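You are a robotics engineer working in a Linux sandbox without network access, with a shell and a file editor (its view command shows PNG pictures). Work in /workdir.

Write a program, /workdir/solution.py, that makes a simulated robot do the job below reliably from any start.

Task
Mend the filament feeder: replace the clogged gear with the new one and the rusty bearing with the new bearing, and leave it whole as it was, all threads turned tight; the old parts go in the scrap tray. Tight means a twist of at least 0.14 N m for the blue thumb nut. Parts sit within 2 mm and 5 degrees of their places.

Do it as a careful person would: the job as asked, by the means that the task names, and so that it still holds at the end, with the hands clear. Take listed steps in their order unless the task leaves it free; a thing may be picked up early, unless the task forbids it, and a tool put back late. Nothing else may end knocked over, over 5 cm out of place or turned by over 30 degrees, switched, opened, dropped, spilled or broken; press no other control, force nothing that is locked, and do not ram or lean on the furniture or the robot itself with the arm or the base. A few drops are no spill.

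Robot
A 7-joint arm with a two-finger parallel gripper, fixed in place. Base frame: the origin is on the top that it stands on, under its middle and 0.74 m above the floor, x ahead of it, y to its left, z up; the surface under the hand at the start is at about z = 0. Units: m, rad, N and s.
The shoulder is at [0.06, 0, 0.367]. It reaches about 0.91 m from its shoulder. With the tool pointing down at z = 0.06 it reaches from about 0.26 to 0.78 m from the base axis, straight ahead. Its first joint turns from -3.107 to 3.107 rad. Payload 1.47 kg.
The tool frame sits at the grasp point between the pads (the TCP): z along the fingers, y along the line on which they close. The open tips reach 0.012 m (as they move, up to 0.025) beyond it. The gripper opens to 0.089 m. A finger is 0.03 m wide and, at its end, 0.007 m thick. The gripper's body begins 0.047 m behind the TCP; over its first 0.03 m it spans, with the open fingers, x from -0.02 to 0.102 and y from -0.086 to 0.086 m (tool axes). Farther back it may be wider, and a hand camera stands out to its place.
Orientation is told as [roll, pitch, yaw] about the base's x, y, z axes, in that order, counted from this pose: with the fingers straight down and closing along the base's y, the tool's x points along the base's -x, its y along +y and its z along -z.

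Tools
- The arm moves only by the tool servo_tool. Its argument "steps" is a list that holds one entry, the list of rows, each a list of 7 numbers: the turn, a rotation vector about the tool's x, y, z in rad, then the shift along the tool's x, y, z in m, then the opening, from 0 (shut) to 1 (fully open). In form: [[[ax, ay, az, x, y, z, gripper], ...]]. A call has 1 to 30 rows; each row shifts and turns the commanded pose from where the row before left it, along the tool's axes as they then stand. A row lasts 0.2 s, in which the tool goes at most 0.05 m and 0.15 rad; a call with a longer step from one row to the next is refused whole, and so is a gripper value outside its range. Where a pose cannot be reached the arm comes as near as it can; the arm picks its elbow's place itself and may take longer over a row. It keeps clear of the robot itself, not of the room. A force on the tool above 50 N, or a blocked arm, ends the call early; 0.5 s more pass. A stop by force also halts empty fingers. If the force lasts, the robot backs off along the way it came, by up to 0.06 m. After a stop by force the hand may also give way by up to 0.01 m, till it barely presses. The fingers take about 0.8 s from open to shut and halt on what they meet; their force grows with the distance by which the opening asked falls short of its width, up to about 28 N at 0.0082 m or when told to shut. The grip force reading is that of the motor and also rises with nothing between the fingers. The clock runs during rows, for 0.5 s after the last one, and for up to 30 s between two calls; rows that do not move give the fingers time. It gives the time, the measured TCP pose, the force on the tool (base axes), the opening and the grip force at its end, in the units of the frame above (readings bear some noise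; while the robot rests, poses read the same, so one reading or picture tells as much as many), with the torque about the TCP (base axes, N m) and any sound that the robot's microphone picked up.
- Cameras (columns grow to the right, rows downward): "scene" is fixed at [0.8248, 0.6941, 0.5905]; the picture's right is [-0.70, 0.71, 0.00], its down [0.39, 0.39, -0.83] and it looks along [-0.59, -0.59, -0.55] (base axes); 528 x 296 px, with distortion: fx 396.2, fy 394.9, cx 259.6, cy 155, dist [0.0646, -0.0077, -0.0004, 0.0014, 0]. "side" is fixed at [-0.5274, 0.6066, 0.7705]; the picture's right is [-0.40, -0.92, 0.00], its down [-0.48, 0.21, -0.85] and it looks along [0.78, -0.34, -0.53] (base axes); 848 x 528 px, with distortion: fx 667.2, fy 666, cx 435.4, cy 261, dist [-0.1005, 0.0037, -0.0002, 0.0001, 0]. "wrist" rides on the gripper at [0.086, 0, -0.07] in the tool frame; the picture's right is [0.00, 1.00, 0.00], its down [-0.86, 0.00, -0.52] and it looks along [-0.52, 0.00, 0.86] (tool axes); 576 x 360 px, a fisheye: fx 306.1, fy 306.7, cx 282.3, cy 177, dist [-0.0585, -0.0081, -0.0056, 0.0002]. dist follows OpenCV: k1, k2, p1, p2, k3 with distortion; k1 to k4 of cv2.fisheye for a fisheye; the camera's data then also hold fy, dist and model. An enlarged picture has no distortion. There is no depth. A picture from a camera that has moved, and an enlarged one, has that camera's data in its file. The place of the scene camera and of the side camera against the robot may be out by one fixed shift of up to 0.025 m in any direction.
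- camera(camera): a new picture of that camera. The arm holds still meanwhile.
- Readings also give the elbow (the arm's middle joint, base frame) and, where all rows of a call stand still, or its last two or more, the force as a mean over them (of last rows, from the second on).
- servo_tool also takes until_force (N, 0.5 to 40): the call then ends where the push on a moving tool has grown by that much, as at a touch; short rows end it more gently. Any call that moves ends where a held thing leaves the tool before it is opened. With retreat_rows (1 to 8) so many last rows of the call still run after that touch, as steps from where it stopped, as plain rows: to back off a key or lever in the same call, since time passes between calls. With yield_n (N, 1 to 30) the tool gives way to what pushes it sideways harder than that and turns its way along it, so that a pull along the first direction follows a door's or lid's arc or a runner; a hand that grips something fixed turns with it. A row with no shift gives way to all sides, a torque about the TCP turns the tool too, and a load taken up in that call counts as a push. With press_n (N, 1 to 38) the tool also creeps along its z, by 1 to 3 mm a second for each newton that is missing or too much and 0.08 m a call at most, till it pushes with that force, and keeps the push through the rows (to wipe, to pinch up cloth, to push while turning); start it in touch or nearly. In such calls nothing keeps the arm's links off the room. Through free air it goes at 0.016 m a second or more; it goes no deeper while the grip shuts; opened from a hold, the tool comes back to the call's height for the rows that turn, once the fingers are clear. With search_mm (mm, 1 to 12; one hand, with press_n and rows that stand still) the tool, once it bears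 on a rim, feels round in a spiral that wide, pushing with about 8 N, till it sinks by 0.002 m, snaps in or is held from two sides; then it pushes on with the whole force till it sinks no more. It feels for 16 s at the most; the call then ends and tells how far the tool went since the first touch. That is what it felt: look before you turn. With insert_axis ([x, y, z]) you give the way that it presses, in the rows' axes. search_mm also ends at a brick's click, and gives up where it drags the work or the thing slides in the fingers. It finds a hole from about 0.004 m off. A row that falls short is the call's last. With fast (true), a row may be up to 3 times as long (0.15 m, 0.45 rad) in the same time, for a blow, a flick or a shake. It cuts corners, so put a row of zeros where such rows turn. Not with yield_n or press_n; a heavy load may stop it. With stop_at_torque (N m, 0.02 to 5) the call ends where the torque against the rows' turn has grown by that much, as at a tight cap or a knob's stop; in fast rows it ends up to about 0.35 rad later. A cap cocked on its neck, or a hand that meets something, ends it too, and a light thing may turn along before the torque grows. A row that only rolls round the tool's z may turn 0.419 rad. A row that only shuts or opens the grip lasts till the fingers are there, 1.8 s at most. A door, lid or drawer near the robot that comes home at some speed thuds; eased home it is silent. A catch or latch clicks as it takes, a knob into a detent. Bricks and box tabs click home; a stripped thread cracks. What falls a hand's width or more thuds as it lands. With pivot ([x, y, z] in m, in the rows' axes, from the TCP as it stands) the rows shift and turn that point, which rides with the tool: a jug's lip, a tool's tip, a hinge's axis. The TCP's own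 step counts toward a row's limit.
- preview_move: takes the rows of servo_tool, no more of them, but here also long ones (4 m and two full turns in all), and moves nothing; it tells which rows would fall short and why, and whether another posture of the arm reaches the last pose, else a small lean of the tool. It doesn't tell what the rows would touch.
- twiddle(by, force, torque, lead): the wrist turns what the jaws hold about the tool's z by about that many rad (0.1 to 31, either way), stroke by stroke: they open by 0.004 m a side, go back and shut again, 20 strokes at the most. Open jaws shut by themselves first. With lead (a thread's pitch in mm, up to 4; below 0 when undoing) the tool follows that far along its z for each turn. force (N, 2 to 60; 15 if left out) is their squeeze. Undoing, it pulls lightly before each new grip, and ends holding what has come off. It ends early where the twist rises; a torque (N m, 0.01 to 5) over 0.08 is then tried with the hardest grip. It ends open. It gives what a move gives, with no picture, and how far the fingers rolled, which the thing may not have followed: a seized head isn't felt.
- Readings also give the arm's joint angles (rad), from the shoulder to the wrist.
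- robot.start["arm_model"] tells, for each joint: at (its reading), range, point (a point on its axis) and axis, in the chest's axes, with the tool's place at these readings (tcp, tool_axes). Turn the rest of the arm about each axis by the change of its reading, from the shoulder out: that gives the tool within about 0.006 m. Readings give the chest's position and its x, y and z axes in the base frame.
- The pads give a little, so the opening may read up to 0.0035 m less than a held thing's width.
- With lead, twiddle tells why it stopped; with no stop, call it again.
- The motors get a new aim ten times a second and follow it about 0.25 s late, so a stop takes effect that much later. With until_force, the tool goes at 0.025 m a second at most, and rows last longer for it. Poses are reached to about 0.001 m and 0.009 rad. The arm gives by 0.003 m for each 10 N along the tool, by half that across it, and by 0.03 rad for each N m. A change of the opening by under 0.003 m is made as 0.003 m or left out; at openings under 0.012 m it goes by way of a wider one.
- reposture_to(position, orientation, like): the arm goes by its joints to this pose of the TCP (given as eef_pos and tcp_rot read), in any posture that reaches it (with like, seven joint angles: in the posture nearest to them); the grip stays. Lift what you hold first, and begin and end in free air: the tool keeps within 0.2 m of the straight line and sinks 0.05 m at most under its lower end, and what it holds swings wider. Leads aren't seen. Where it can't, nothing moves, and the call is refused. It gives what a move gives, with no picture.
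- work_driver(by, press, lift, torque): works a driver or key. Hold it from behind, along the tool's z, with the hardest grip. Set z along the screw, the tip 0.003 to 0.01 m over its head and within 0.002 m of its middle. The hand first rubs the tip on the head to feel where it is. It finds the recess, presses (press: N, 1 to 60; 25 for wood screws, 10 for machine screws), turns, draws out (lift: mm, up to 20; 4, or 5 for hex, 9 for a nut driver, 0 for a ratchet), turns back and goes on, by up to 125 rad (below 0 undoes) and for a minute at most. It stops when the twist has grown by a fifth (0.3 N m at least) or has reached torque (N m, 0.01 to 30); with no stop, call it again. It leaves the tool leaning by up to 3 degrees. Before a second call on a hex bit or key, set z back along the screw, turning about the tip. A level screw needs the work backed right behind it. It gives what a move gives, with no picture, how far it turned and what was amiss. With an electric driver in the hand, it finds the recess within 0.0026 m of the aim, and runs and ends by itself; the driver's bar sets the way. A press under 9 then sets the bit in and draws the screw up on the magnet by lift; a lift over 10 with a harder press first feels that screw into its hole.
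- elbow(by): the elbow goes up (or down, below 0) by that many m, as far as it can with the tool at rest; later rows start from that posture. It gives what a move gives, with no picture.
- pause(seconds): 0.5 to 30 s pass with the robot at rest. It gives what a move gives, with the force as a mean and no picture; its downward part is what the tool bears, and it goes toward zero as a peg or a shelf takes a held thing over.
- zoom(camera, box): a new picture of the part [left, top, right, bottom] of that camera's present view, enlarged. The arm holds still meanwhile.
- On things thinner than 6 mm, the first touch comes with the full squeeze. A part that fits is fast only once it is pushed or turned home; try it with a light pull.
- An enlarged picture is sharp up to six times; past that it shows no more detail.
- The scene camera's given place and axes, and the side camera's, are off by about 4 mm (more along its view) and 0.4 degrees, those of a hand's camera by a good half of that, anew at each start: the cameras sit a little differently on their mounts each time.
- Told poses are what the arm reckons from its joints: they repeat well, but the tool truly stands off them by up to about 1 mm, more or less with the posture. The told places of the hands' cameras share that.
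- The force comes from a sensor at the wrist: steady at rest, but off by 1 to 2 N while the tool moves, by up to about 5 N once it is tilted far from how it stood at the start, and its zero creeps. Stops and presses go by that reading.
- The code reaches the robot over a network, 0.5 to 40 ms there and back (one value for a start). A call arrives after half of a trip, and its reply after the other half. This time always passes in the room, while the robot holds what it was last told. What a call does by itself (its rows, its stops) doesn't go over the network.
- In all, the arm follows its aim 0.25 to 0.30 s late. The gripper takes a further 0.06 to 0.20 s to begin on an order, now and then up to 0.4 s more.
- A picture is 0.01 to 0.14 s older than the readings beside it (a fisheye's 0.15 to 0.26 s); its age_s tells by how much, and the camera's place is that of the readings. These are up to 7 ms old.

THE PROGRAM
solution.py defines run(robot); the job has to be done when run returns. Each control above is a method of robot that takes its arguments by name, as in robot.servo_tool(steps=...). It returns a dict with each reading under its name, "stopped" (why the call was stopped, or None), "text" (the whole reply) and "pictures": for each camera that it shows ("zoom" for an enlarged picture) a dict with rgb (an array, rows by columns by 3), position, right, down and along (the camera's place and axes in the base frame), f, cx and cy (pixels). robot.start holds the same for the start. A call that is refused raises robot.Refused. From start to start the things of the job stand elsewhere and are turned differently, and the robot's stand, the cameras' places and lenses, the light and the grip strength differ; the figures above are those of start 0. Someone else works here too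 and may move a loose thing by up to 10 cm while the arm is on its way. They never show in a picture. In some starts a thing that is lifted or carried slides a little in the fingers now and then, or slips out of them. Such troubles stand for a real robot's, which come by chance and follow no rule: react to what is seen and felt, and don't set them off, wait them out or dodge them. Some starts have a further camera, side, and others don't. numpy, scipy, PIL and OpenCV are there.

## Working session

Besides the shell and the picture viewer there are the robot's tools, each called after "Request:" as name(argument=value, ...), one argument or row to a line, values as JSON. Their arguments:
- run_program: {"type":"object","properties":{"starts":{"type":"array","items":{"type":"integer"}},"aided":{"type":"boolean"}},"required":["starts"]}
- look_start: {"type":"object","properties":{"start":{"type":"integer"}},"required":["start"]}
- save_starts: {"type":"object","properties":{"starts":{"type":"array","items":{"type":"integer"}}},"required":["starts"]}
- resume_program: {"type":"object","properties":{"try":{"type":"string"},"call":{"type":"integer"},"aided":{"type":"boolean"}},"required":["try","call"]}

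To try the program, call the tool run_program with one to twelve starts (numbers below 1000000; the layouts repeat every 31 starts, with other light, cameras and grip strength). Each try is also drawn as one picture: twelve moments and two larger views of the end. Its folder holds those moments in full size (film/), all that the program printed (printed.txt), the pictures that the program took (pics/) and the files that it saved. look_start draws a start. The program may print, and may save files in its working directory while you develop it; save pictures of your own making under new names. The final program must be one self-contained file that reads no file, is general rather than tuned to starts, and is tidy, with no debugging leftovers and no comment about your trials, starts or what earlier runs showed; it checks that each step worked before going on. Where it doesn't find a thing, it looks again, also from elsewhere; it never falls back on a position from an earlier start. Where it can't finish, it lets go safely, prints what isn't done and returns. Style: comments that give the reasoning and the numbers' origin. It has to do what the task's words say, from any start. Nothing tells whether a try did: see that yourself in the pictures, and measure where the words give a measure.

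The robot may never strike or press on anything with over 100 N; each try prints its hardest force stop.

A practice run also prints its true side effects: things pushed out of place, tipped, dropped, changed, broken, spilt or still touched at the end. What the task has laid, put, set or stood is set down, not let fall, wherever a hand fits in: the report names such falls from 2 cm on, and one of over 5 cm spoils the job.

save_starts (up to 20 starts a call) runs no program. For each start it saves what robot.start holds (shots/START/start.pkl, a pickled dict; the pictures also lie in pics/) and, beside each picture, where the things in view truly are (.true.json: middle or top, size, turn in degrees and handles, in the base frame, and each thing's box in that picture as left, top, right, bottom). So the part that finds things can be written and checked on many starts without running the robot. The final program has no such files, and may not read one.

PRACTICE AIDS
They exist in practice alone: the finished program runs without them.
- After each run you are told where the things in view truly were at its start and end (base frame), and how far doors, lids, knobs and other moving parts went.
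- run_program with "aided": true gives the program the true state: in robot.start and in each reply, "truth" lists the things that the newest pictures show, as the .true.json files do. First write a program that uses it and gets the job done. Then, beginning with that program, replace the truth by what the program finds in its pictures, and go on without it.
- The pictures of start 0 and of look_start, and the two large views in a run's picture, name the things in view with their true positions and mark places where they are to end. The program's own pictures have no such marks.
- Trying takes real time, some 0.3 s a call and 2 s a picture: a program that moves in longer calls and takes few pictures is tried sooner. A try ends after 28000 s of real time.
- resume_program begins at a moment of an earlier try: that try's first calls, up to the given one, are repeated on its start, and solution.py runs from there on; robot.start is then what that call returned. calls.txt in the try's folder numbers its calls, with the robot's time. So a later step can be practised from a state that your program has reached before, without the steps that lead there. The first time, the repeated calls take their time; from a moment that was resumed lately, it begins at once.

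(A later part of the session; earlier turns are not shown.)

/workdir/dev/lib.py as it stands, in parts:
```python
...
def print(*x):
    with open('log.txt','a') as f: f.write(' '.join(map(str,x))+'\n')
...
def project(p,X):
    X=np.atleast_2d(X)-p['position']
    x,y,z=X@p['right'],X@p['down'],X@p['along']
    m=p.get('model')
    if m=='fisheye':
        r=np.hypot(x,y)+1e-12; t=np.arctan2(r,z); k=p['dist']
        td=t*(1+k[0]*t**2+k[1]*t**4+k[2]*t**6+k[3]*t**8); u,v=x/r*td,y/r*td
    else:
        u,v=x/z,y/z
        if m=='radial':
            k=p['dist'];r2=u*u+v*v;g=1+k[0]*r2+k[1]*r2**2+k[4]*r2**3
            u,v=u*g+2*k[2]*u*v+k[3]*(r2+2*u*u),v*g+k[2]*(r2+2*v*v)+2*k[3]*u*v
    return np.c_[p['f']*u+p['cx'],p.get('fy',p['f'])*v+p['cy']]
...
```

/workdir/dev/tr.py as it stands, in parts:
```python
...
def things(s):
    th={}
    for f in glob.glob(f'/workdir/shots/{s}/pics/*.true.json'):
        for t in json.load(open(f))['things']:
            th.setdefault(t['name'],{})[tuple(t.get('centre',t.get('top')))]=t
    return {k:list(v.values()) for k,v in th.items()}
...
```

```bash
cd /workdir && mkdir -p src && cat > src/a_geom.py <<'EOF'
"""Mend the filament feeder: new gear and bearing in, the old ones into the scrap tray.

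The feeder comes apart from the top (knob, thumb nuts, cover, bearing, gear) and goes together in
the reverse order. Things are found by their colour and measured by fitting their known shape to
their outlines in the hand camera's pictures. Each step is checked by sight or by touch and is
done again if it failed.

Units are m, rad, N and s. Sizes of the feeder and its parts are measures of the things
themselves; where they stand is always taken from the pictures.
"""
import itertools
from dataclasses import dataclass

import cv2
import numpy as np
from scipy import ndimage
from scipy.optimize import least_squares
from scipy.spatial.transform import Rotation

MM = 0.001
UP = np.array([0.0, 0.0, 1.0])


class Retry(Exception):
    """A step went wrong in a way that a fresh attempt can mend."""


class GiveUp(Exception):
    """The job cannot be finished."""


# ---------------------------------------------------------------------------------------------
# Geometry
# ---------------------------------------------------------------------------------------------

def turn(x=0.0, y=0.0, z=0.0):
    """The matrix of a rotation vector."""
    return Rotation.from_rotvec([x, y, z]).as_matrix()


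def rotvec(matrix):
    return Rotation.from_matrix(matrix).as_rotvec()


def wrap(angle, period=2 * np.pi):
    return (angle + period / 2) % period - period / 2


def length(vector):
    return np.linalg.norm(vector, axis=-1)


class Pose:
    """A place p and axes R (as columns), in the base frame unless said otherwise."""

    def __init__(self, p, R=None):
        self.p = np.array(p, float)
        self.R = np.eye(3) if R is None else R

    def at(self, local):
        return self.p + np.asarray(local) @ self.R.T

    def local(self, points):
        return (points - self.p) @ self.R

    def moved(self, x=0.0, y=0.0, z=0.0):
        """Shifted along its own axes."""
        return Pose(self.at([x, y, z]), self.R)

    def turned(self, x=0.0, y=0.0, z=0.0):
        """Turned about its own axes."""
        return Pose(self.p, self.R @ turn(x, y, z))

    def at_height(self, z):
        return Pose([*self.p[:2], z], self.R)

    def __matmul__(self, inner):
        return Pose(self.at(inner.p), self.R @ inner.R)

    def inverse(self):
        return Pose(-self.p @ self.R, self.R.T)

    @property
    def yaw(self):
        return np.arctan2(self.R[1, 0], self.R[0, 0])

    @property
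    def tilt(self):
        """The angle between its z and the vertical line."""
        return np.arccos(min(1.0, abs(self.R[2, 2])))


BASE = Pose([0, 0, 0])


class Solid:
    """A body made of boxes, each given as (x from, x to, y from, y to, z from, z to) in mm."""

    def __init__(self, boxes):
        boxes = np.array(boxes, float) * MM
        self.low, self.high = boxes[:, 0::2], boxes[:, 1::2]

    def clearance(self, pose, points):
        """How near the nearest point comes; below zero where one is inside."""
        local = pose.local(points)[:, None]
        return np.maximum(self.low - local, local - self.high).max(2).min(initial=1.0)

    def hides(self, pose, eye, points):
        """For each point, whether the line of sight from the eye passes through a box."""
        start = pose.local(eye)
        ray = (pose.local(points) - start)[:, None] + 1e-12
        first, second = (self.low - start) / ray, (self.high - start) / ray
        enter, leave = np.minimum(first, second).max(2), np.maximum(first, second).min(2)
        return ((enter < leave) & (leave > 0) & (enter < 1)).any(1)

    def tops(self, spacing):
        """Points all over the upper faces: what a hand that comes from above can meet."""
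        points = []
        for low, high in zip(self.low, self.high):
            x, y = (np.linspace(low[i], high[i], 2 + int((high[i] - low[i]) / spacing))
                    for i in range(2))
            points += itertools.product(x, y, high[2:])
        return np.array(points)


def rim(size, corner, z):
    """Points round a level rectangle with rounded corners; a circle is one that is all corners."""
    half = np.array(size[:2]) / 2 - corner
    points = []
    for quarter, signs in enumerate([(1, 1), (-1, 1), (-1, -1), (1, -1)]):
        angles = (quarter + np.linspace(0, 1, 13)) * np.pi / 2
        points += list(half * signs + corner * np.c_[np.cos(angles), np.sin(angles)])
    filled = np.vstack([np.linspace(a, b, 1 + int(length(b - a) / (4 * MM)), endpoint=False)
                        for a, b in zip(points, np.roll(points, -1, 0))])
    return np.c_[filled, np.full(len(filled), z)]


# ---------------------------------------------------------------------------------------------
# The things of the job
# ---------------------------------------------------------------------------------------------

@dataclass(frozen=True)
class Colour:
    """Ranges of hue (degrees) and saturation, which shadow and exposure hardly change."""
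    hue: tuple
    saturation: tuple


# The limits lie about half way to the nearest other colour: red things have hue 3, the feeder's
# stand and rust 19, brass 41, the cover 46; the table (214) and the nuts (219) differ by their
# saturation, 0.3 against 0.67, as do rust and the stand, 0.55 against 0.8.
RED = Colour((-25, 11), (0.30, 1.0))
RUST = Colour((11, 32), (0.25, 0.68))
YELLOW = Colour((28, 75), (0.35, 1.0))
BLUE = Colour((205, 240), (0.52, 1.0))
BLACK = Colour((-180, 180), (0.0, 0.16))
TABLE = Colour((195, 235), (0.13, 0.54))


class Kind:
    """Shape (mm) and colour of a sort of thing; its frame is at its middle, z along its bore.

    Where only a ring on its faces has the colour, `ring` is that ring's outer diameter.
    """

    def __init__(self, name, colour, size, corner=None, ring=None, either_way_up=True):
        self.name, self.colour, self.either_way_up = name, colour, either_way_up
        self.size = np.array(size) * MM
        self.length, self.width, self.height = self.size
        self.round = corner is None
        corner = self.width / 2 if self.round else corner * MM
        self.body = np.vstack([rim(self.size, corner, side * self.height / 2) for side in (1, -1)])
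        self.ring = ring and rim([ring * MM] * 2, ring * MM / 2, self.height / 2)
        self.span = ring * MM if ring else 2 * length(self.body).max()

    def coloured_points(self, pose, eye):
        """Points whose hull is the coloured patch seen from the eye."""
        if self.ring is None:
            return pose.at(self.body)
        return pose.at(self.ring * [1, 1, np.sign(pose.local(eye)[2])])


KNOB = Kind("hand knob", RED, (28, 28, 14), either_way_up=False)
NUT = Kind("thumb nut", YELLOW, (22, 22, 13), ring=8.2)
COVER = Kind("cover", YELLOW, (110, 36, 9), corner=4)
OLD_BEARING = Kind("rusty bearing", RUST, (22, 22, 11))
OLD_GEAR = Kind("clogged gear", BLACK, (14, 14, 15))
NEW_BEARING = Kind("new bearing", RED, (22, 22, 11), ring=17.4)
NEW_GEAR = Kind("new gear", YELLOW, (14, 14, 15))
TRAY = Kind("scrap tray", RED, (130, 100, 28), corner=10)

# The feeder's frame lies on the table under the shaft, with x along the cover.
STUD_X, PIN_X = 45 * MM, 20 * MM
POST_TOP, PIN_TOP, PLATE_TOP = 88 * MM, 65 * MM, 49 * MM
FOOT_HEIGHT = {KNOB: 78 * MM, NUT: 76 * MM, COVER: 67 * MM, OLD_BEARING: 51 * MM,
               NEW_BEARING: 51 * MM, OLD_GEAR: PLATE_TOP, NEW_GEAR: PLATE_TOP}
FEEDER = Solid([(-50, 50, -35, 35, 0, 5), (-72, 72, -12, 12, 0, 6),             # stand, tabs
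                (-26, 26, -26, 26, 0, 20), (-21, 21, -21, 21, 0, 44),           # pocket, motor
                (-55, 55, -20, 20, 44, 49), (-3, 3, -3, 3, 49, 88),             # plate, shaft
                (-50, -40, -5, 5, 49, 88), (40, 50, -5, 5, 49, 88),             # studs
                (16, 24, -4, 4, 49, 65)])                                       # bearing pin
TRAY_FLOOR = 4 * MM
ROBOT_PLATE = Solid([(-145, 145, -125, 205, 70, 100)])      # the arm's mount, in the base frame


@dataclass(eq=False)
class Thing:
    kind: Kind
    pose: Pose = None       # where it was last seen or put
    fitted: bool = False    # whether that is on the feeder


EOF
cat > src/b_vision.py <<'EOF'
# ---------------------------------------------------------------------------------------------
# Pictures
# ---------------------------------------------------------------------------------------------

class Camera:
    """A camera with x to the picture's right, y down and z along its view."""

    def __init__(self, picture):
        self.told = Pose(picture["position"],
                         np.c_[picture["right"], picture["down"], picture["along"]])
        self.pose = self.told
        self.focal = np.array([picture["f"], picture.get("fy", picture["f"])])
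        self.centre = np.array([picture["cx"], picture["cy"]])
        self.size = np.array(picture["rgb"].shape[1::-1])
        # The fixed cameras only tell roughly where to go, so their slight distortion is ignored.
        self.fisheye = picture["dist"] if picture.get("model") == "fisheye" else None

    def correct(self, mount):
        """Allow for how the camera truly sits: a shift and a rotation vector in its own axes."""
        self.pose = self.told.moved(*mount[:3]).turned(*mount[3:])

    def project(self, points):
        local = self.pose.local(np.atleast_2d(points))
        if self.fisheye is None:
            scale = 1 / np.maximum(local[:, 2], MM)
        else:
            radius = length(local[:, :2]) + 1e-9
            angle = np.minimum(np.arctan2(radius, local[:, 2]), 1.3)    # the model folds back later
            scale = angle * np.polyval([*self.fisheye[::-1], 1], angle ** 2) / radius
        return local[:, :2] * scale[:, None] * self.focal + self.centre

    def on_level(self, pixels, z):
        """Where the rays through pixels of a picture without distortion come to the height z."""
        flat = (np.atleast_2d(pixels) - self.centre) / self.focal
        rays = np.c_[flat, np.ones(len(flat))] @ self.pose.R.T
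        return self.pose.p + rays * (z - self.pose.p[2]) / np.minimum(rays[:, 2:], -0.01)

    def inside(self, pixels, margin=0):
        return ((pixels >= margin) & (pixels <= self.size - 1 - margin)).all(-1)


class View(Camera):
    """A picture, with the solids (each with its pose) that may stand in the way of the view."""

    def __init__(self, picture, screens=()):
        super().__init__(picture)
        self.screens = screens
        smooth = cv2.GaussianBlur(picture["rgb"].astype(np.float32) / 255, (0, 0), 1.0)
        self.hue, self.saturation, self.value = cv2.split(cv2.cvtColor(smooth, cv2.COLOR_RGB2HSV))

    def mask(self, colour):
        (first, last), (least, most) = colour.hue, colour.saturation
        # Near black, grain alone makes up colours: ask for 3 % of full scale between channels.
        coloured = (self.saturation * self.value > 0.03) | (least == 0)
        return (((self.hue - first) % 360 <= last - first) & coloured
                & (self.saturation >= least) & (self.saturation <= most))

    def sample(self, image, points):
        """The image's values where the points are seen, zero outside it."""
        pixels = self.project(points)
        column, row = np.clip(pixels.round().astype(int), 0, self.size - 1).T
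        return image[row, column] * self.inside(pixels)

    def sees(self, points):
        seen = self.inside(self.project(points))
        for solid, pose in self.screens:
            seen &= ~solid.hides(pose, self.pose.p, points)
        return seen

    def outlines(self, kind, z):
        """The patches that have the colour and about the size of such a thing at the height z."""
        mask = cv2.morphologyEx(self.mask(kind.colour).astype(np.uint8), cv2.MORPH_CLOSE,
                                np.ones((3, 3), np.uint8))
        found = []
        for contour in cv2.findContours(mask, cv2.RETR_EXTERNAL, cv2.CHAIN_APPROX_SIMPLE)[0]:
            centre, radius = cv2.minEnclosingCircle(contour)
            place = self.on_level(centre, z)[0]
            span = 2 * radius * self.pose.local(place)[2] / self.focal[0]
            if 0.55 < span / kind.span < 1.9:
                found.append(Outline(self, contour[:, 0], place))
        return found


class Outline:
    """A patch's convex hull, kept as how far it reaches in each of a fan of directions.

    Glare, bores and shadows inside a thing leave its hull as it is.
    """
    ANGLES = np.linspace(0, 2 * np.pi, 48, endpoint=False)
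    FAN = np.array([np.cos(ANGLES), np.sin(ANGLES)])

    def __init__(self, view, pixels, place):
        self.view, self.place = view, place
        reaches = pixels @ self.FAN
        self.reach = reaches.max(0)
        # Where the patch ends at the picture's border or at a screen, the thing may go on.
        beyond = pixels[reaches.argmax(0)] + 4 * np.sign(self.FAN.T)
        self.cut = ~view.sees(view.on_level(beyond, place[2]))

    def misfit(self, kind, pose):
        """By how much (mm) such a thing at that pose would stand out, in each direction."""
        view = self.view
        pixels = view.project(kind.coloured_points(pose, view.pose.p))
        gap = (pixels @ self.FAN).max(0) - self.reach
        gap = np.where(self.cut, np.minimum(gap, 0), gap)
        return gap * view.pose.local(self.place)[2] / view.focal[0] / MM


def fit(kind, outlines, start, freedom):
    """The pose near `start` that explains the outlines best, and the mean misfit that is left.

    freedom: the likely size of the shift (mm) along and the turn (degrees) about each of the
    start's axes; zero holds one fixed. The loss grows only linearly, so that a piece of outline
    spoilt by a reflection or a neighbour pulls little.
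    """
    scale = np.array(freedom) * np.repeat([MM, np.pi / 180], 3)
    free = np.flatnonzero(scale)

    def pose_of(values):
        change = np.zeros(6)
        change[free] = values * scale[free]
        return start.moved(*change[:3]).turned(*change[3:])

    def misfits(values):
        pose = pose_of(values)
        return np.concatenate([outline.misfit(kind, pose) for outline in outlines])

    result = least_squares(lambda values: np.r_[misfits(values), 0.2 * values], np.zeros(len(free)),
                           loss="soft_l1", f_scale=0.2, ftol=1e-3, max_nfev=40)
    telling = sum((~outline.cut).sum() for outline in outlines)
    return pose_of(result.x), np.abs(misfits(result.x)).sum() / max(telling, 1) * MM


def find_feeder(view):
    """How much the likeliest red patch looks like the whole feeder (0 to 1), and its pose.

    Blue and yellow must flank the red knob in line. The leaflet shows that pattern too, but only
    the real one has the table round it.
    """
    def near(colour):
        return ndimage.binary_dilation(view.mask(colour))

    flanks = np.array([[1, 1, 1], [-1, 1, 1]])[:, None]
    cues = [(near(BLUE), flanks * (rim([12 * MM] * 2, 6 * MM, 85 * MM) + [STUD_X, 0, 0])),
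            (near(YELLOW), flanks * (rim([10 * MM, 26 * MM], MM, 74 * MM) + [24 * MM, 0, 0])),
            (view.mask(TABLE), [rim([0.17, 0.11], 0.03, 0)])]
    labels, count = ndimage.label(view.mask(RED))
    best = 0.0, None
    for row, column in ndimage.center_of_mass(labels > 0, labels, range(1, count + 1)):
        place = view.on_level([column, row], FOOT_HEIGHT[KNOB] + KNOB.height / 2)[0]
        for yaw in np.arange(0, np.pi, 0.04):
            pose = Pose([*place[:2], 0], turn(z=yaw))
            score = np.prod([view.sample(mask, pose.at(points)).mean()
                             for mask, groups in cues for points in groups])
            if score > best[0]:
                best = score, pose
    return best


def calibrate(views, feeder):
    """The feeder's pose and the error of the hand camera's mount, and the mean misfit left.

    The views show the closed feeder with the hand rolled to different angles. A fault of the
    mount turns with the hand while the feeder stays, which tells the two apart.
    """
    def marks(pose):
        return [(kind, pose.moved(x=x, z=FOOT_HEIGHT[kind] + kind.height / 2))
                for kind, x in [(NUT, -STUD_X), (KNOB, 0), (NUT, STUD_X)]]

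    sightings = []
    for view, (index, (kind, pose)) in itertools.product(views, enumerate(marks(feeder))):
        sightings += [(index, outline) for outline in view.outlines(kind, POST_TOP)
                      if length((outline.place - pose.p)[:2]) < 15 * MM]
    if len(sightings) < 2 * len(views):
        raise Retry("the feeder's knob and nuts are not all in view")

    # Likely sizes of the errors: the mount's as the camera is specified, the feeder's generous.
    scale = np.array([2.5 * MM] * 3 + [0.005] * 3 + [20 * MM, 20 * MM, 0.3])

    def state(values):
        mount, (x, y, yaw) = np.split(values * scale, [6])
        return feeder.moved(x, y).turned(z=yaw), mount

    def misfits(values):
        pose, mount = state(values)
        for view in views:
            view.correct(mount)
        model = marks(pose)
        return np.concatenate([outline.misfit(*model[index]) for index, outline in sightings])

    result = least_squares(lambda values: np.r_[misfits(values), 0.3 * values], np.zeros(9),
                           loss="soft_l1", f_scale=0.5)
    return *state(result.x), np.abs(misfits(result.x)).mean() * MM


EOF
cat > dev/t1.py <<'EOF'
import sys,time;sys.path.insert(0,'dev')
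exec(open('src/a_geom.py').read()+open('src/b_vision.py').read())
import tr
for s in range(40):
    st=tr.start(s);c=tr.things(s)['feeder cover'][0];o=f'{s}'
    for cam in('scene','side'):
        t=time.time();sc,P=find_feeder(View(st['pictures'][cam]))
        o+=f" | {sc:.2f} "+(f"{length(P.p[:2]-c['centre'][:2])*1000:.0f}mm {np.degrees(wrap(P.yaw-np.radians(c['yaw']),np.pi)):.0f}" if P else '-')
    print(o,f'{time.time()-t:.1f}s',end='\n' if s%2 else '      ')
EOF
python dev/t1.py; python --version
```

```text
0 | 0.00 - | 0.11 20mm -1 0.6s      1 | 0.05 8mm -2 | 0.00 - 1.7s
2 | 0.00 - | 0.26 23mm 2 1.1s      3 | 0.31 22mm 0 | 0.31 19mm -1 0.5s
4 | 0.12 21mm 2 | 0.49 18mm 0 1.1s      5 | 0.00 - | 0.37 10mm -4 0.5s
6 | 0.00 - | 0.56 8mm -1 1.1s      7 | 0.55 15mm 0 | 0.32 10mm -2 1.2s
8 | 0.47 13mm -1 | 0.21 13mm 7 1.0s      9 | 0.03 18mm -1 | 0.25 20mm 9 0.7s
10 | 0.16 19mm 0 | 0.50 17mm -8 1.5s      11 | 0.57 13mm -1 | 0.40 16mm 1 2.0s
12 | 0.04 10mm 3 | 0.48 18mm -2 1.4s      13 | 0.34 19mm -1 | 0.16 12mm 0 0.7s
14 | 0.13 24mm -5 | 0.39 10mm -1 0.5s      15 | 0.00 - | 0.55 17mm -1 2.5s
16 | 0.05 17mm 2 | 0.48 13mm -1 1.5s      17 | 0.00 - | 0.00 - 0.7s
18 | 0.81 24mm 0 | 0.34 19mm -2 1.7s      19 | 0.00 28mm -1 | 0.00 - 0.6s
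20 | 0.00 - | 0.35 19mm 2 0.2s      21 | 0.00 - | 0.42 12mm 0 1.1s
22 | 0.30 24mm 0 | 0.00 - 1.3s      23 | 0.03 19mm -1 | 0.36 13mm 2 0.6s
24 | 0.00 - | 0.22 26mm 2 0.6s      25 | 0.00 - | 0.00 - 0.7s
26 | 0.38 12mm -1 | 0.22 14mm -1 1.0s      27 | 0.54 25mm -1 | 0.36 15mm 3 1.3s
28 | 0.06 15mm -3 | 0.67 9mm 2 0.5s      29 | 0.71 18mm -1 | 0.00 25mm -6 1.5s
30 | 0.53 18mm 0 | 0.61 13mm -1 1.1s      31 | 0.00 - | 0.33 12mm 0 0.5s
32 | 0.36 17mm 0 | 0.00 - 1.0s      33 | 0.16 15mm 0 | 0.26 15mm 5 1.6s
34 | 0.24 8mm -4 | 0.45 14mm 0 1.3s      35 | 0.92 19mm 0 | 0.28 14mm -1 2.3s
36 | 0.10 9mm -1 | 0.58 21mm 2 0.2s      37 | 0.08 27mm 3 | 0.50 21mm -1 1.3s
38 | 0.00 - | 0.00 - 1.2s      39 | 0.19 13mm -4 | 0.48 10mm 0 1.2s
Python 3.13.15
```

```bash
cd /workdir && cat > dev/t2.py <<'EOF'
import sys,time;sys.path.insert(0,'dev')
import tr,cv2,numpy as np
from lib import project
ims=[]
for cam,ss in(('scene',[0,2,5,6,15,17,19,20,21,24,25,31,38,9]),('side',[1,17,19,22,25,29,38])):
  for s in ss:
    p=tr.start(s)['pictures'][cam];c=tr.things(s)['feeder cover'][0]['centre'];u,v=project(p,c)[0].astype(int)
    im=np.pad(p['rgb'],((50,50),(50,50),(0,0)))[v:v+100,u:u+100,::-1];im=cv2.resize(im,(210,210),interpolation=cv2.INTER_CUBIC);cv2.putText(im,f'{s} {cam}',(2,12),0,.45,(0,255,0));ims.append(im)
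cv2.imwrite('v/a.png',np.vstack([np.hstack(ims[i:i+7]) for i in range(0,21,7)]))
EOF
python dev/t2.py
```

```text
(no output)
```

View /workdir/v/a.png

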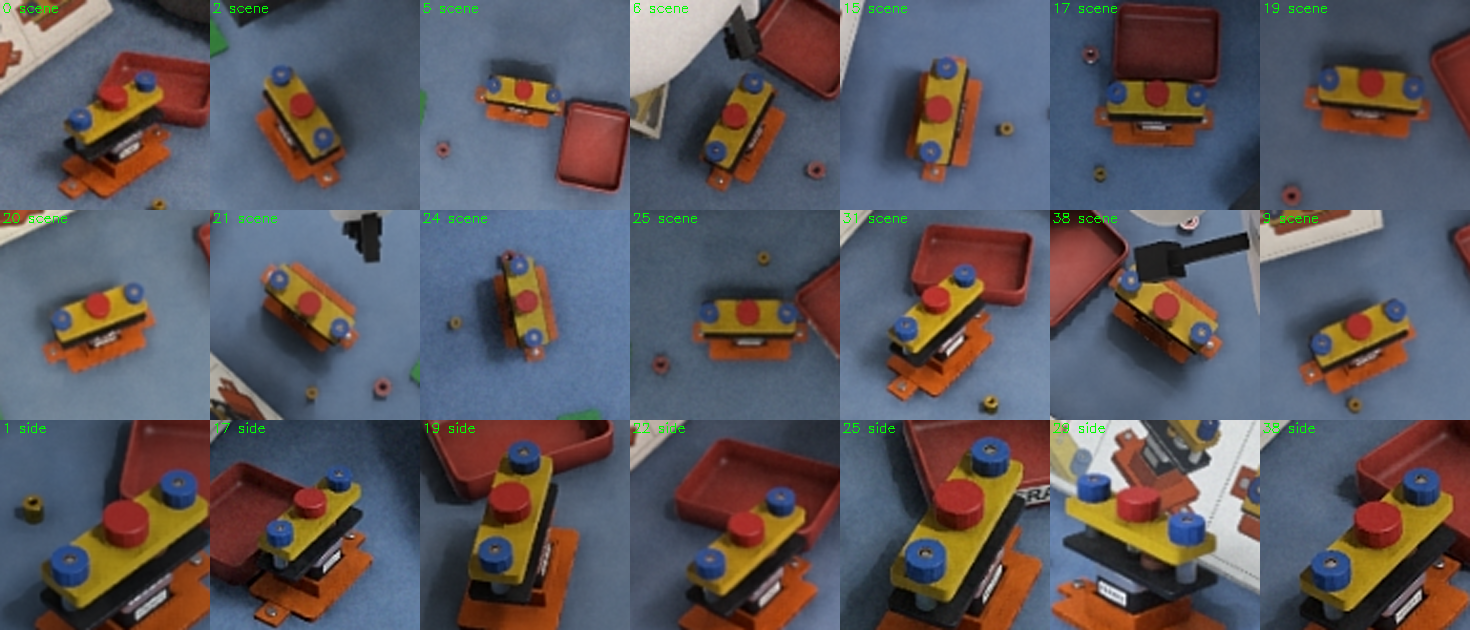

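```bash
cd /workdir && cat > dev/sub.py <<'EOF'
import re
def sub(f,old,new):
    f='/workdir/src/'+f if '/' not in f else f
    s=open(f).read(); assert s.count(old)==1,(f,s.count(old),old[:60]); open(f,'w').write(s.replace(old,new))
def redef(f,name,new):
    """replace a def (top level or method) by new text"""
    f='/workdir/src/'+f; s=open(f).read()
    m=list(re.finditer(r'^( *)def '+name+r'\(',s,re.M)); assert len(m)==1,(name,len(m)); m=m[0]; ind=len(m.group(1))
    e=re.search(r'\n+(?= {0,%d}[^\s])|\n*\Z'%ind,s[m.end():])
    a,b=s[:m.start()],s[m.end()+e.start():]
    open(f,'w').write(a+new.strip('\n')+b if new else a+b.lstrip('\n'))
EOF
python - <<'EOF'
import sys;sys.path.insert(0,'dev')
from sub import *
redef('b_vision.py','find_feeder','''
def find_feeder(view):
    """How well the best place in a picture matches the closed feeder (0 to 1), and its pose.

    The red knob has the yellow cover and then a blue nut on either side. The leaflet shows that
    pattern too, but only the real one has the table round it.
    """
    def patch(xs, ys, z):
        return np.array(list(itertools.product(xs, ys, [z]))) * MM

    red, yellow, blue = view.mask(RED), view.mask(YELLOW), view.mask(BLUE)
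    cues = [(red, patch([-10, 0, 10], [-10, 0, 10], 85)),
            (view.mask(TABLE), patch([-70, -35, 0, 35, 70], [-60, 60], 0))]
    for side in ([1, 1, 1], [-1, 1, 1]):
        cues += [(yellow, side * patch([19, 24, 29], [-13, 0, 13], 74)),
                 (blue, side * patch([39, 51], [-6, 0, 6], 83))]

    # Any red pixel may be the knob's middle; one for each 3 mm is enough.
    places = view.on_level(np.argwhere(red)[:, ::-1], 85 * MM) * [1, 1, 0]
    places = np.unique((places / (3 * MM)).round(), axis=0) * 3 * MM
    best = 0.0, None
    for yaw in np.arange(0, np.pi, 0.06) if len(places) else ():
        score = np.ones(len(places))
        for mask, points in cues:
            spots = places[:, None] + points @ turn(z=yaw).T
            score *= view.sample(mask, spots.reshape(-1, 3)).reshape(len(places), -1).mean(1)
        if score.max() > best[0]:
            best = score.max(), Pose(places[score.argmax()], turn(z=yaw))
    return best
''')
sub('a_geom.py','BLUE = Colour((205, 240), (0.52, 1.0))','BLUE = Colour((195, 240), (0.25, 1.0))')
EOF
python dev/t1.py
```

```text
0 | 0.27 8mm -8 | 0.19 17mm 10 0.4s      1 | 0.33 5mm -1 | 0.53 15mm -8 0.3s
2 | 0.33 18mm 0 | 0.43 24mm 7 0.3s      3 | 0.56 22mm -1 | 0.49 15mm 3 0.3s
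4 | 0.56 21mm 3 | 0.53 16mm 0 0.3s      5 | 0.23 30mm -5 | 0.65 11mm -8 0.3s
6 | 0.44 14mm -0 | 0.58 13mm -4 0.3s      7 | 0.56 13mm 3 | 0.56 12mm -1 0.3s
8 | 0.51 11mm 3 | 0.41 15mm 0 0.3s      9 | 0.50 19mm 0 | 0.37 25mm 7 0.3s
10 | 0.49 17mm 0 | 0.55 18mm 0 0.4s      11 | 0.56 11mm -0 | 0.63 17mm -4 0.3s
12 | 0.30 12mm 3 | 0.67 23mm -4 0.3s      13 | 0.43 16mm -5 | 0.31 16mm 7 0.3s
14 | 0.46 22mm -4 | 0.61 8mm 3 0.3s      15 | 0.39 10mm -1 | 0.62 21mm -1 0.3s
16 | 0.36 13mm 3 | 0.63 11mm -4 0.3s      17 | 0.33 12mm -0 | 0.28 24mm -4 0.3s
18 | 0.67 23mm 3 | 0.46 23mm -4 0.3s      19 | 0.35 25mm 3 | 0.41 18mm 0 0.3s
20 | 0.37 17mm 3 | 0.49 22mm 6 0.3s      21 | 0.19 17mm 3 | 0.48 15mm -4 0.3s
22 | 0.42 22mm -4 | 0.42 17mm -1 0.3s      23 | 0.40 15mm 3 | 0.42 16mm -1 0.3s
24 | 0.30 19mm -1 | 0.38 24mm 10 0.3s      25 | 0.25 10mm -1 | 0.37 11mm -1 0.3s
26 | 0.56 11mm -4 | 0.38 12mm 6 0.3s      27 | 0.56 24mm 3 | 0.41 15mm -0 0.3s
28 | 0.46 14mm -1 | 0.58 6mm -4 0.3s      29 | 0.56 17mm 3 | 0.34 16mm 3 0.3s
30 | 0.50 18mm -5 | 0.62 15mm -5 0.3s      31 | 0.47 20mm -5 | 0.37 13mm -1 0.3s
32 | 0.35 17mm -4 | 0.29 17mm -1 0.3s      33 | 0.56 16mm 0 | 0.49 15mm 7 0.3s
34 | 0.44 8mm 0 | 0.48 17mm -5 0.3s      35 | 0.56 17mm 0 | 0.34 17mm 0 0.3s
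36 | 0.45 11mm -1 | 0.55 18mm -5 0.3s      37 | 0.34 29mm -0 | 0.53 19mm -4 0.3s
38 | 0.27 11mm -4 | 0.37 11mm -1 0.3s      39 | 0.56 13mm 0 | 0.63 12mm -1 0.3s
```

```bash
cd /workdir && cat > dev/t3.py <<'EOF'
import sys,time,glob,pickle;sys.path.insert(0,'dev')
exec(open('src/a_geom.py').read()+open('src/b_vision.py').read())
import tr
np.set_printoptions(suppress=True,linewidth=200)
fp=[]
for s in range(40):
    st=tr.start(s);c=tr.things(s)['feeder cover'][0]
    for cam in('scene','side'):
        p=st['pictures'][cam];u=Camera(p).project(c['centre'])[0].astype(int);p['rgb']=cv2.circle(p['rgb'].copy(),tuple(u),30 if cam=='scene' else 45,(200,200,200),-1)
        fp.append(find_feeder(View(p))[0])
print('false',np.sort(fp)[-5:].round(3))
cal={}
for d in sorted(glob.glob('runs/01[67]_*')):
    L=lambda n:pickle.load(open(f'{d}/{n}.pkl','rb'))
    p=L('f0');T={t['name']:t for t in p['truth']};c=T['feeder cover']
    sc,P=find_feeder(View(p));t=time.time();views=[View(L(f'f{i}')) for i in range(6)]
    F,m,e=calibrate(views,P);cal[d]=(F.p,F.R,m)
    print(d[9:],f"{sc:.2f} {length(P.p[:2]-c['centre'][:2])*1000:.0f}mm {np.degrees(wrap(P.yaw-np.radians(c['yaw']),np.pi)):.0f} ->",((F.p[:2]-c['centre'][:2])*1000).round(1),np.degrees(wrap(F.yaw-np.radians(c['yaw']),np.pi)).round(2),(m*1000).round(1),round(e*1000,2),f'{time.time()-t:.1f}s')
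pickle.dump(cal,open('dev/cal.pkl','wb'))
for kind,x in((NUT,STUD_X),(KNOB,0)):
    pose=F.moved(x=x,z=FOOT_HEIGHT[kind]+kind.height/2)
    for v in views[:3]:
        for o in v.outlines(kind,POST_TOP):
            if length(o.place-pose.p)<.015: print(kind.name,o.misfit(kind,pose)[::4].round(2))
EOF
python dev/t3.py
```

```text
false [0.099 0.111 0.123 0.123 0.139]
start0 0.46 3mm 0 -> [-0.4  0.4] 0.11 [-0.1  1.3  0.6 -4.  -0.2  2.4] 1.24 0.1s
start11 0.69 5mm -0 -> [ 0.3 -1.1] 0.01 [ 1.3 -1.5 -2.9  0.1  0.8 -0.7] 1.4 0.1s
start12 0.55 5mm -1 -> [0.9 0.6] -1.25 [ 1.6  1.3  0.1 -3.  -3.  13.2] 0.97 0.1s
start24 0.63 1mm 3 -> [ 0.4 -0. ] 0.08 [ 0.9 -0.1  0.5 -5.4  3.8  0.7] 1.3 0.1s
start30 0.46 1mm 0 -> [0.  0.4] 0.1 [ 0.6  1.3 -0.4  2.1 -1.  -1.2] 1.28 0.1s
start5 0.63 2mm 3 -> [-1.1 -0.2] 0.57 [-1.3  0.8  0.9 -5.2  2.6 -8.4] 0.88 0.1s
start33 0.63 1mm 0 -> [ 0.7 -0.3] -0.02 [-0.8 -0.  -1.9 -8.8  3.3  5.3] 1.37 0.1s
start34 0.71 5mm 3 -> [-0.8  0.9] 0.09 [ 1.4 -1.8 -1.7 -4.3 -4.3 -0.7] 1.64 0.1s
start36 0.70 4mm -1 -> [-0.2 -0.1] 0.05 [ 0.5  0.9 -6.2 -2.2  0.2  1.1] 1.33 0.1s
start37 0.52 4mm 3 -> [-0.7  0.1] 0.0 [-2.2 -0.5  0.5 -2.2 -1.   1.9] 1.35 0.1s
start38 0.55 1mm -1 -> [ 0.3 -0.9] 0.22 [-0.2  0.8 -1.5 -4.  -0.9 -2.3] 1.29 0.1s
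start40 0.48 2mm -1 -> [-0.6 -0.2] 0.01 [-1.   0.3  2.1  0.1  0.8  2.1] 1.29 0.1s
start48 0.40 5mm -0 -> [-0.8  0.1] 0.24 [-0.2 -0.5 -2.4  2.2  4.4 -2.3] 1.37 0.1s
start51 0.59 5mm -4 -> [0.5 0.6] -0.83 [ 1.2 -2.1 -0.8 -3.4  0.  10.1] 0.9 0.1s
start52 0.55 4mm -1 -> [-0.1  1.4] 0.14 [-1.  -1.8  0.7 -8.2 -3.8 -0.8] 1.33 0.1s
start53 0.40 4mm -1 -> [ 0.1 -0.7] 0.06 [-0.3 -0.6  1.5 -4.1 -2.7  0.3] 1.22 0.1s
start59 0.53 3mm -1 -> [-0.4 -0.6] 0.1 [-0.4  0.9  0.3 -4.8  1.4  1.3] 1.22 0.1s
start61 0.44 1mm -5 -> [ 0.1 -0.4] 0.15 [-0.8 -0.3  2.2 -1.   1.9 -0.1] 1.33 0.1s
thumb nut [0.52 0.34 0.33 0.18 0.22 0.15 0.29 0.3  0.38 0.5  0.5  0.5 ]
thumb nut [ 0.3   0.64  0.8   0.89  0.95  0.89  0.57  0.38  0.08  0.22 -0.09 -0.  ]
thumb nut [ 0.15  0.09  0.33  0.54  0.51  0.58  0.71  0.42  0.25  0.24 -0.03 -0.06]
hand knob [0.14 0.54 0.72 0.82 0.5  0.3  0.27 1.49 3.84 4.73 2.89 0.79]
hand knob [0.28 0.88 1.34 1.67 1.45 1.21 0.49 0.49 0.98 3.74 1.17 0.18]
```

```bash
cd /workdir && cat > dev/vz.py <<'EOF'
import sys,time,glob,pickle;sys.path.insert(0,'dev')
exec(open('src/a_geom.py').read()+open('src/b_vision.py').read())
np.set_printoptions(suppress=True,linewidth=200)
def L(f): return pickle.load(open(f,'rb'))
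def crop(p,v,X,rad,colour,kind=None,pose=None,S=200):
    u=v.project(X)[0];h=int(rad*v.focal[0]/v.pose.local(np.array(X))[2]);k=S/(2*h)
    M=np.array([[k,0,S/2-k*u[0]],[0,k,S/2-k*u[1]]])
    im=cv2.warpAffine(p['rgb'][...,::-1].copy(),M,(S,S),flags=cv2.INTER_CUBIC);im=(255*(im/255)**.75).astype(np.uint8)
    m=cv2.warpAffine(v.mask(colour).astype(np.uint8),M,(S,S),flags=0)
    cv2.drawContours(im,cv2.findContours(m,cv2.RETR_LIST,1)[0],-1,(0,255,0),1)
    if pose is not None:
        q=v.project(kind.coloured_points(pose,v.pose.p))@M[:,:2].T+M[:,2]
        for x in q[::2]: cv2.circle(im,tuple(x.round().astype(int)),0,(255,255,255),2)
    return im
def mont(ims,C):
    while len(ims)%C: ims.append(ims[0]*0)
    cv2.imwrite('v/a.png',np.vstack([np.hstack(ims[i:i+C]) for i in range(0,len(ims),C)]))
EOF
cat > dev/t4.py <<'EOF'
exec(open('dev/vz.py').read())
cal=L('dev/cal.pkl');ims=[]
for d in('runs/017_start61','runs/017_start59','runs/016_start12'):
    F=Pose(*cal[d][:2])
    for i in(1,2,3):
        p=L(f'{d}/f{i}.pkl');v=View(p);v.correct(cal[d][2])
        ims+=[crop(p,v,F.at([0,0,.085]),.02,RED)]+[crop(p,v,F.at([x,0,.089]),.008,YELLOW) for x in((.045,-.045) if i>1 else (.045,))]
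mont(ims,8)
EOF
python dev/t4.py
```

```text
(no output)
```

View /workdir/v/a.png

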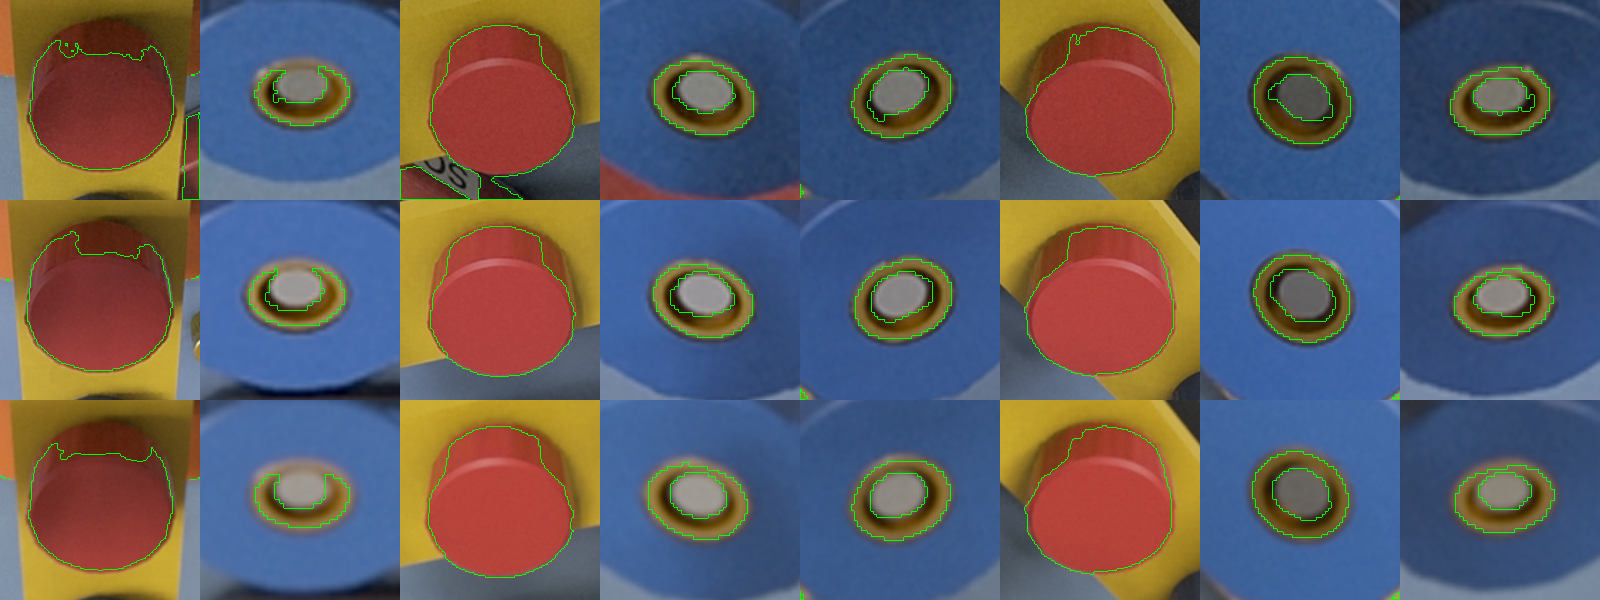

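```bash
cd /workdir && cat > dev/t5.py <<'EOF'
exec(open('dev/vz.py').read())
ims=[]
NB=Colour((205,245),(.5,1));KR=Colour((-30,14),(.25,1));WARM=Colour((-60,120),(0,1))
def show(s,pat,n,col,rad,i=0):
    f=sorted(glob.glob(f'runs/018_start{s}/*_{pat}.pkl'))[i];p=L(f);v=View(p)
    X=min([t['centre'] for t in p['truth'] if t['name']==n],key=lambda c:length(np.array(c[:2])-p['tcp'][0][:2]))
    ims.append(crop(p,v,X,rad,col,S=160))
for s in(2,13,14,22):
    show(s,'z_nut','blue thumb nut',NB,.02);show(s,'h_nut_a','blue thumb nut',NB,.02,-1);show(s,'h_nut_c','blue thumb nut',NB,.02,-1)
    show(s,'z_knob','red hand knob',KR,.024);show(s,'h_knob_c','red hand knob',KR,.022,-1)
    show(s,'z_gear','new gear',YELLOW,.016);show(s,'h_gear_c','new gear',YELLOW,.016,-1)
    show(s,'h_bearing_c','new bearing',RED,.016,-1);show(s,'h_cover_c','feeder cover',YELLOW,.06,-1);show(s,'z_cover','feeder cover',YELLOW,.065)
for s in(2,13,14,22,3):
    show(s,'tray','rusty bearing',RUST,.03,-1);show(s,'tray','clogged gear',BLACK,.03,-1)
mont(ims,10)
EOF
python dev/t5.py
```

```text
(no output)
```

View /workdir/v/a.png

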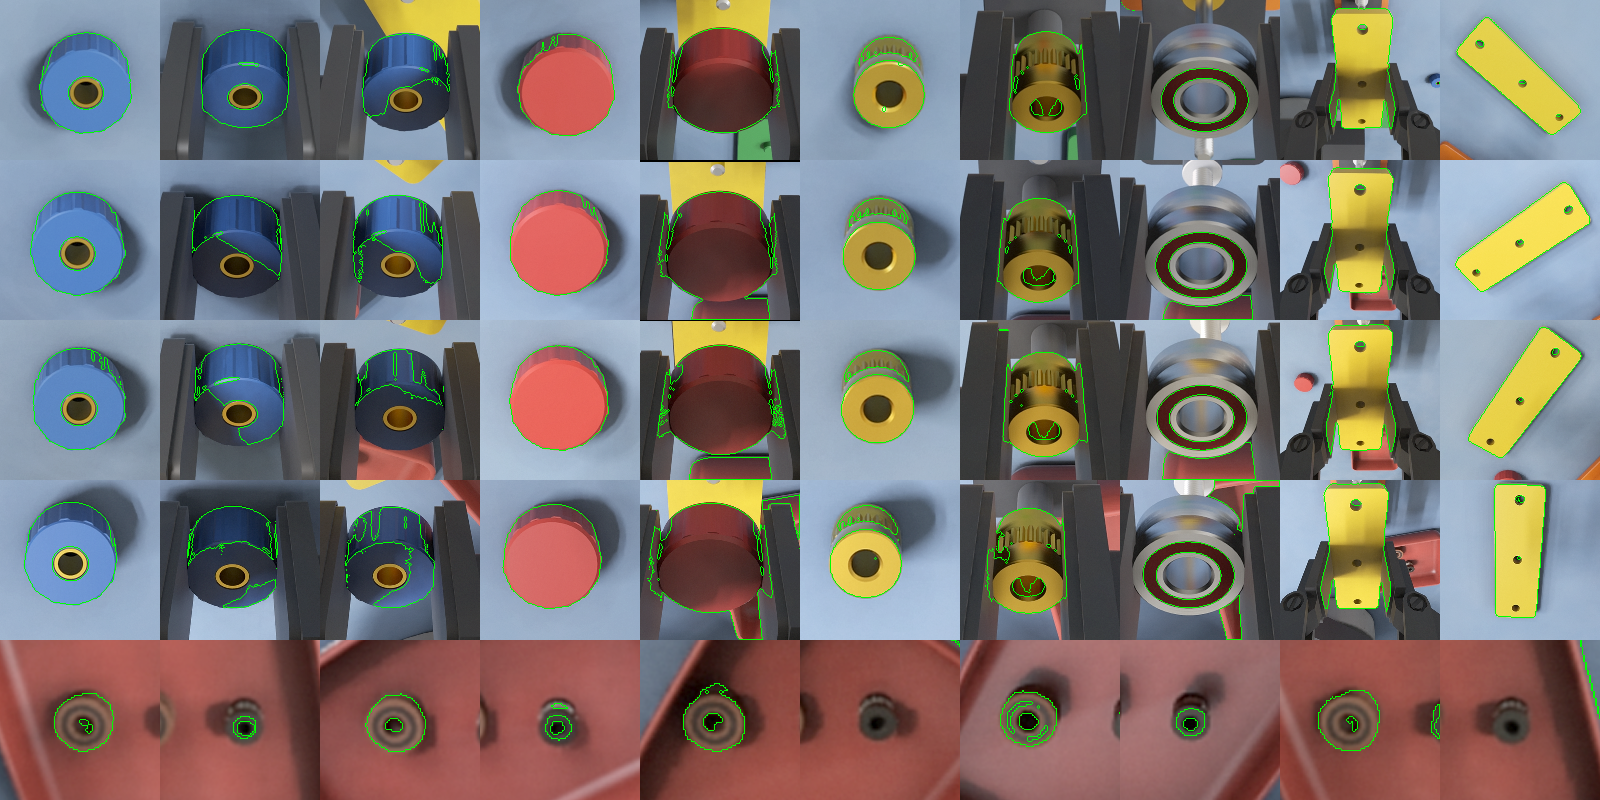

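```bash
cd /workdir && python - <<'EOF'
import sys;sys.path.insert(0,'dev')
from sub import *
s=open('src/a_geom.py').read()
a=s.index('RED = Colour');b=s.index('\n\nclass Kind')
s=s[:a]+'''RED = Colour((-30, 12), (0.28, 1.0))
RUST = Colour((11, 32), (0.25, 0.68))
YELLOW = Colour((26, 90), (0.25, 1.0))
DEEP_BLUE = Colour((205, 245), (0.48, 1.0))
TABLE = Colour((195, 235), (0.13, 0.54))
BLACK = Colour((-180, 180), (0.0, 0.16))
BLUE = Colour((195, 240), (0.25, 1.0))      # a nut from afar, paled by blur
WARM = Colour((-60, 120), (0.0, 1.0))       # more red than blue
'''+s[b:]
open('src/a_geom.py','w').write(s)
sub('a_geom.py','NUT = Kind("thumb nut", YELLOW, (22, 22, 13), ring=8.2)','''NUT = Kind("thumb nut", DEEP_BLUE, (22, 22, 13))
NUT_BUSH = Kind("thumb nut", WARM, (22, 22, 13), ring=8.0)     # its brass bush, clear even in shade''')
sub('b_vision.py','''        for contour in cv2.findContours(mask, cv2.RETR_EXTERNAL, cv2.CHAIN_APPROX_SIMPLE)[0]:
''','''        for contour in cv2.findContours(mask, cv2.RETR_LIST, cv2.CHAIN_APPROX_SIMPLE)[0]:
            if cv2.contourArea(contour, oriented=True) > -20:       # a hole or a speck
                continue
''')
sub('b_vision.py','''        gap = (pixels @ self.FAN).max(0) - self.reach
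        gap = np.where(self.cut, np.minimum(gap, 0), gap)
''','''        gap = ((pixels @ self.FAN).max(0) - self.reach) * ~self.cut
''')
sub('b_vision.py','self.reach = reaches.max(0)\n','self.reach = reaches.max(0) + 0.25      # the edge lies beyond the last pixel\'s middle\n')
sub('b_vision.py','''    def marks(pose):
        return [(kind, pose.moved(x=x, z=FOOT_HEIGHT[kind] + kind.height / 2))
                for kind, x in [(NUT, -STUD_X), (KNOB, 0), (NUT, STUD_X)]]

    sightings = []
    for view, (index, (kind, pose)) in itertools.product(views, enumerate(marks(feeder))):
        sightings += [(index, outline) for outline in view.outlines(kind, POST_TOP)
                      if length((outline.place - pose.p)[:2]) < 15 * MM]
    if len(sightings) < 2 * len(views):
        raise Retry("the feeder's knob and nuts are not all in view")
''','''    def nut(pose, x):
        return pose.moved(x=x, z=FOOT_HEIGHT[NUT] + NUT.height / 2)

    sightings = [(x, outline) for view in views for outline in view.outlines(NUT_BUSH, POST_TOP)
                 for x in (-STUD_X, STUD_X) if length(outline.place - nut(feeder, x).p) < 18 * MM]
    if len(sightings) < 1.5 * len(views):
        raise Retry("the feeder's nuts are not in view")
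''')
sub('b_vision.py','''        model = marks(pose)
        return np.concatenate([outline.misfit(*model[index]) for index, outline in sightings])
''','''        return np.concatenate([outline.misfit(NUT_BUSH, nut(pose, x)) for x, outline in sightings])
''')
sub('b_vision.py','loss="soft_l1", f_scale=0.5)','loss="soft_l1", f_scale=0.2)')
s=open('dev/t3.py').read()
s=s[:s.index('fp=[]')]+s[s.index('cal={}'):s.index('for kind,x in')]+'''
pose=F.moved(x=STUD_X,z=.0825)
for v in views:
    for o in v.outlines(NUT_BUSH,POST_TOP):
        if length(o.place-pose.p)<.015: print(o.misfit(NUT_BUSH,pose)[::6].round(2))
'''
open('dev/t3.py','w').write(s)
EOF
python dev/t3.py
```

```text
start0 0.46 3mm 0 -> [-0.3  0.5] -0.2 [ 0.1  2.   0.7 -0.2 -2.3  6.3] 0.65 0.1s
start11 0.69 5mm -0 -> [ 0.4 -1. ] -0.11 [ 1.4 -0.7 -2.4  4.2 -0.2  0.2] 1.15 0.1s
start12 0.55 5mm -1 -> [1.  0.5] -0.97 [ 1.2  1.8  0.8 -1.  -0.4  9.4] 0.7 0.1s
start24 0.63 1mm 3 -> [ 0.6 -0.1] 0.11 [ 1.1  0.4  0.8 -2.4  2.4 -0.1] 1.12 0.1s
start30 0.46 1mm 0 -> [0.1 0.4] 0.05 [ 0.5  1.6 -0.1  3.6 -0.7 -0.3] 1.12 0.1s
start5 0.63 2mm 3 -> [-1.1 -0.1] -0.09 [-0.5  1.2  1.5 -3.7 -2.3  0.3] 1.12 0.1s
start33 0.63 1mm 0 -> [ 0.9 -0.3] -0.01 [-0.8  0.9 -1.5 -3.6  3.4  5.2] 1.13 0.1s
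start34 0.71 5mm 3 -> [-0.6  0.9] 0.4 [ 0.4 -1.4 -1.6 -2.2  1.7 -5.6] 1.1 0.1s
start36 0.70 4mm -1 -> [-0.1  0. ] 0.08 [ 0.5  1.2 -5.7 -0.7  0.5  0.1] 1.15 0.1s
start37 0.52 4mm 3 -> [-0.6  0.2] -0.6 [-1.6  0.2  0.7  1.3 -5.  10. ] 0.68 0.1s
start38 0.63 2mm 3 -> [ 0.5 -1. ] -0.11 [ 0.3  1.2 -1.3 -1.9 -3.6  1.9] 0.67 0.1s
start40 0.48 2mm -1 -> [-0.4 -0.3] -0.02 [-1.2  0.7  2.2  2.4  2.2  1.9] 0.16 0.1s
start48 0.40 5mm -0 -> [-0.6  0.2] 0.82 [-1.2 -0.3 -2.4  3.1 10.6 -9.2] 0.65 0.1s
start51 0.59 5mm -4 -> [0.6 0.5] -0.03 [ 0.5 -1.8 -0.4 -1.9  4.7  0.6] 0.14 0.1s
start52 0.55 4mm -1 -> [0.2 1.2] -13.98 [  19.1    0.4    2.2   -6.5 -126.9  210.2] 1.13 0.2s
start53 0.46 4mm 3 -> [ 0.3 -0.8] -0.13 [-0.2 -0.2  1.6 -1.4 -3.6  3.1] 0.65 0.1s
start59 0.53 3mm -1 -> [-0.3 -0.7] -0.3 [ 0.3  1.5  0.4 -1.3 -3.   6.8] 0.68 0.1s
start61 0.46 1mm -1 -> [ 0.3 -0.4] -0.42 [-0.5  0.4  2.3  3.4 -0.4  8.7] 0.69 0.1s
[-0.05 -0.02  0.1  -0.   -0.05  0.12  0.02 -0.07]
[ 0.2   0.42  0.67  0.54  0.33 -0.28 -0.14 -0.36]
[-0.1   0.    0.04  0.03  0.06  0.03 -0.09 -0.19]
[ 0.18  0.06 -0.08 -0.05 -0.08  0.06  0.19  0.15]
[-0.2  -0.33 -0.16 -0.17  0.1   0.07  0.12 -0.18]
[-0.1  -0.18 -0.44 -0.51 -0.27 -0.05  0.15  0.2 ]
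[-10.68  -6.33   0.51   8.98  11.73   2.11  -6.2   -8.62]
```

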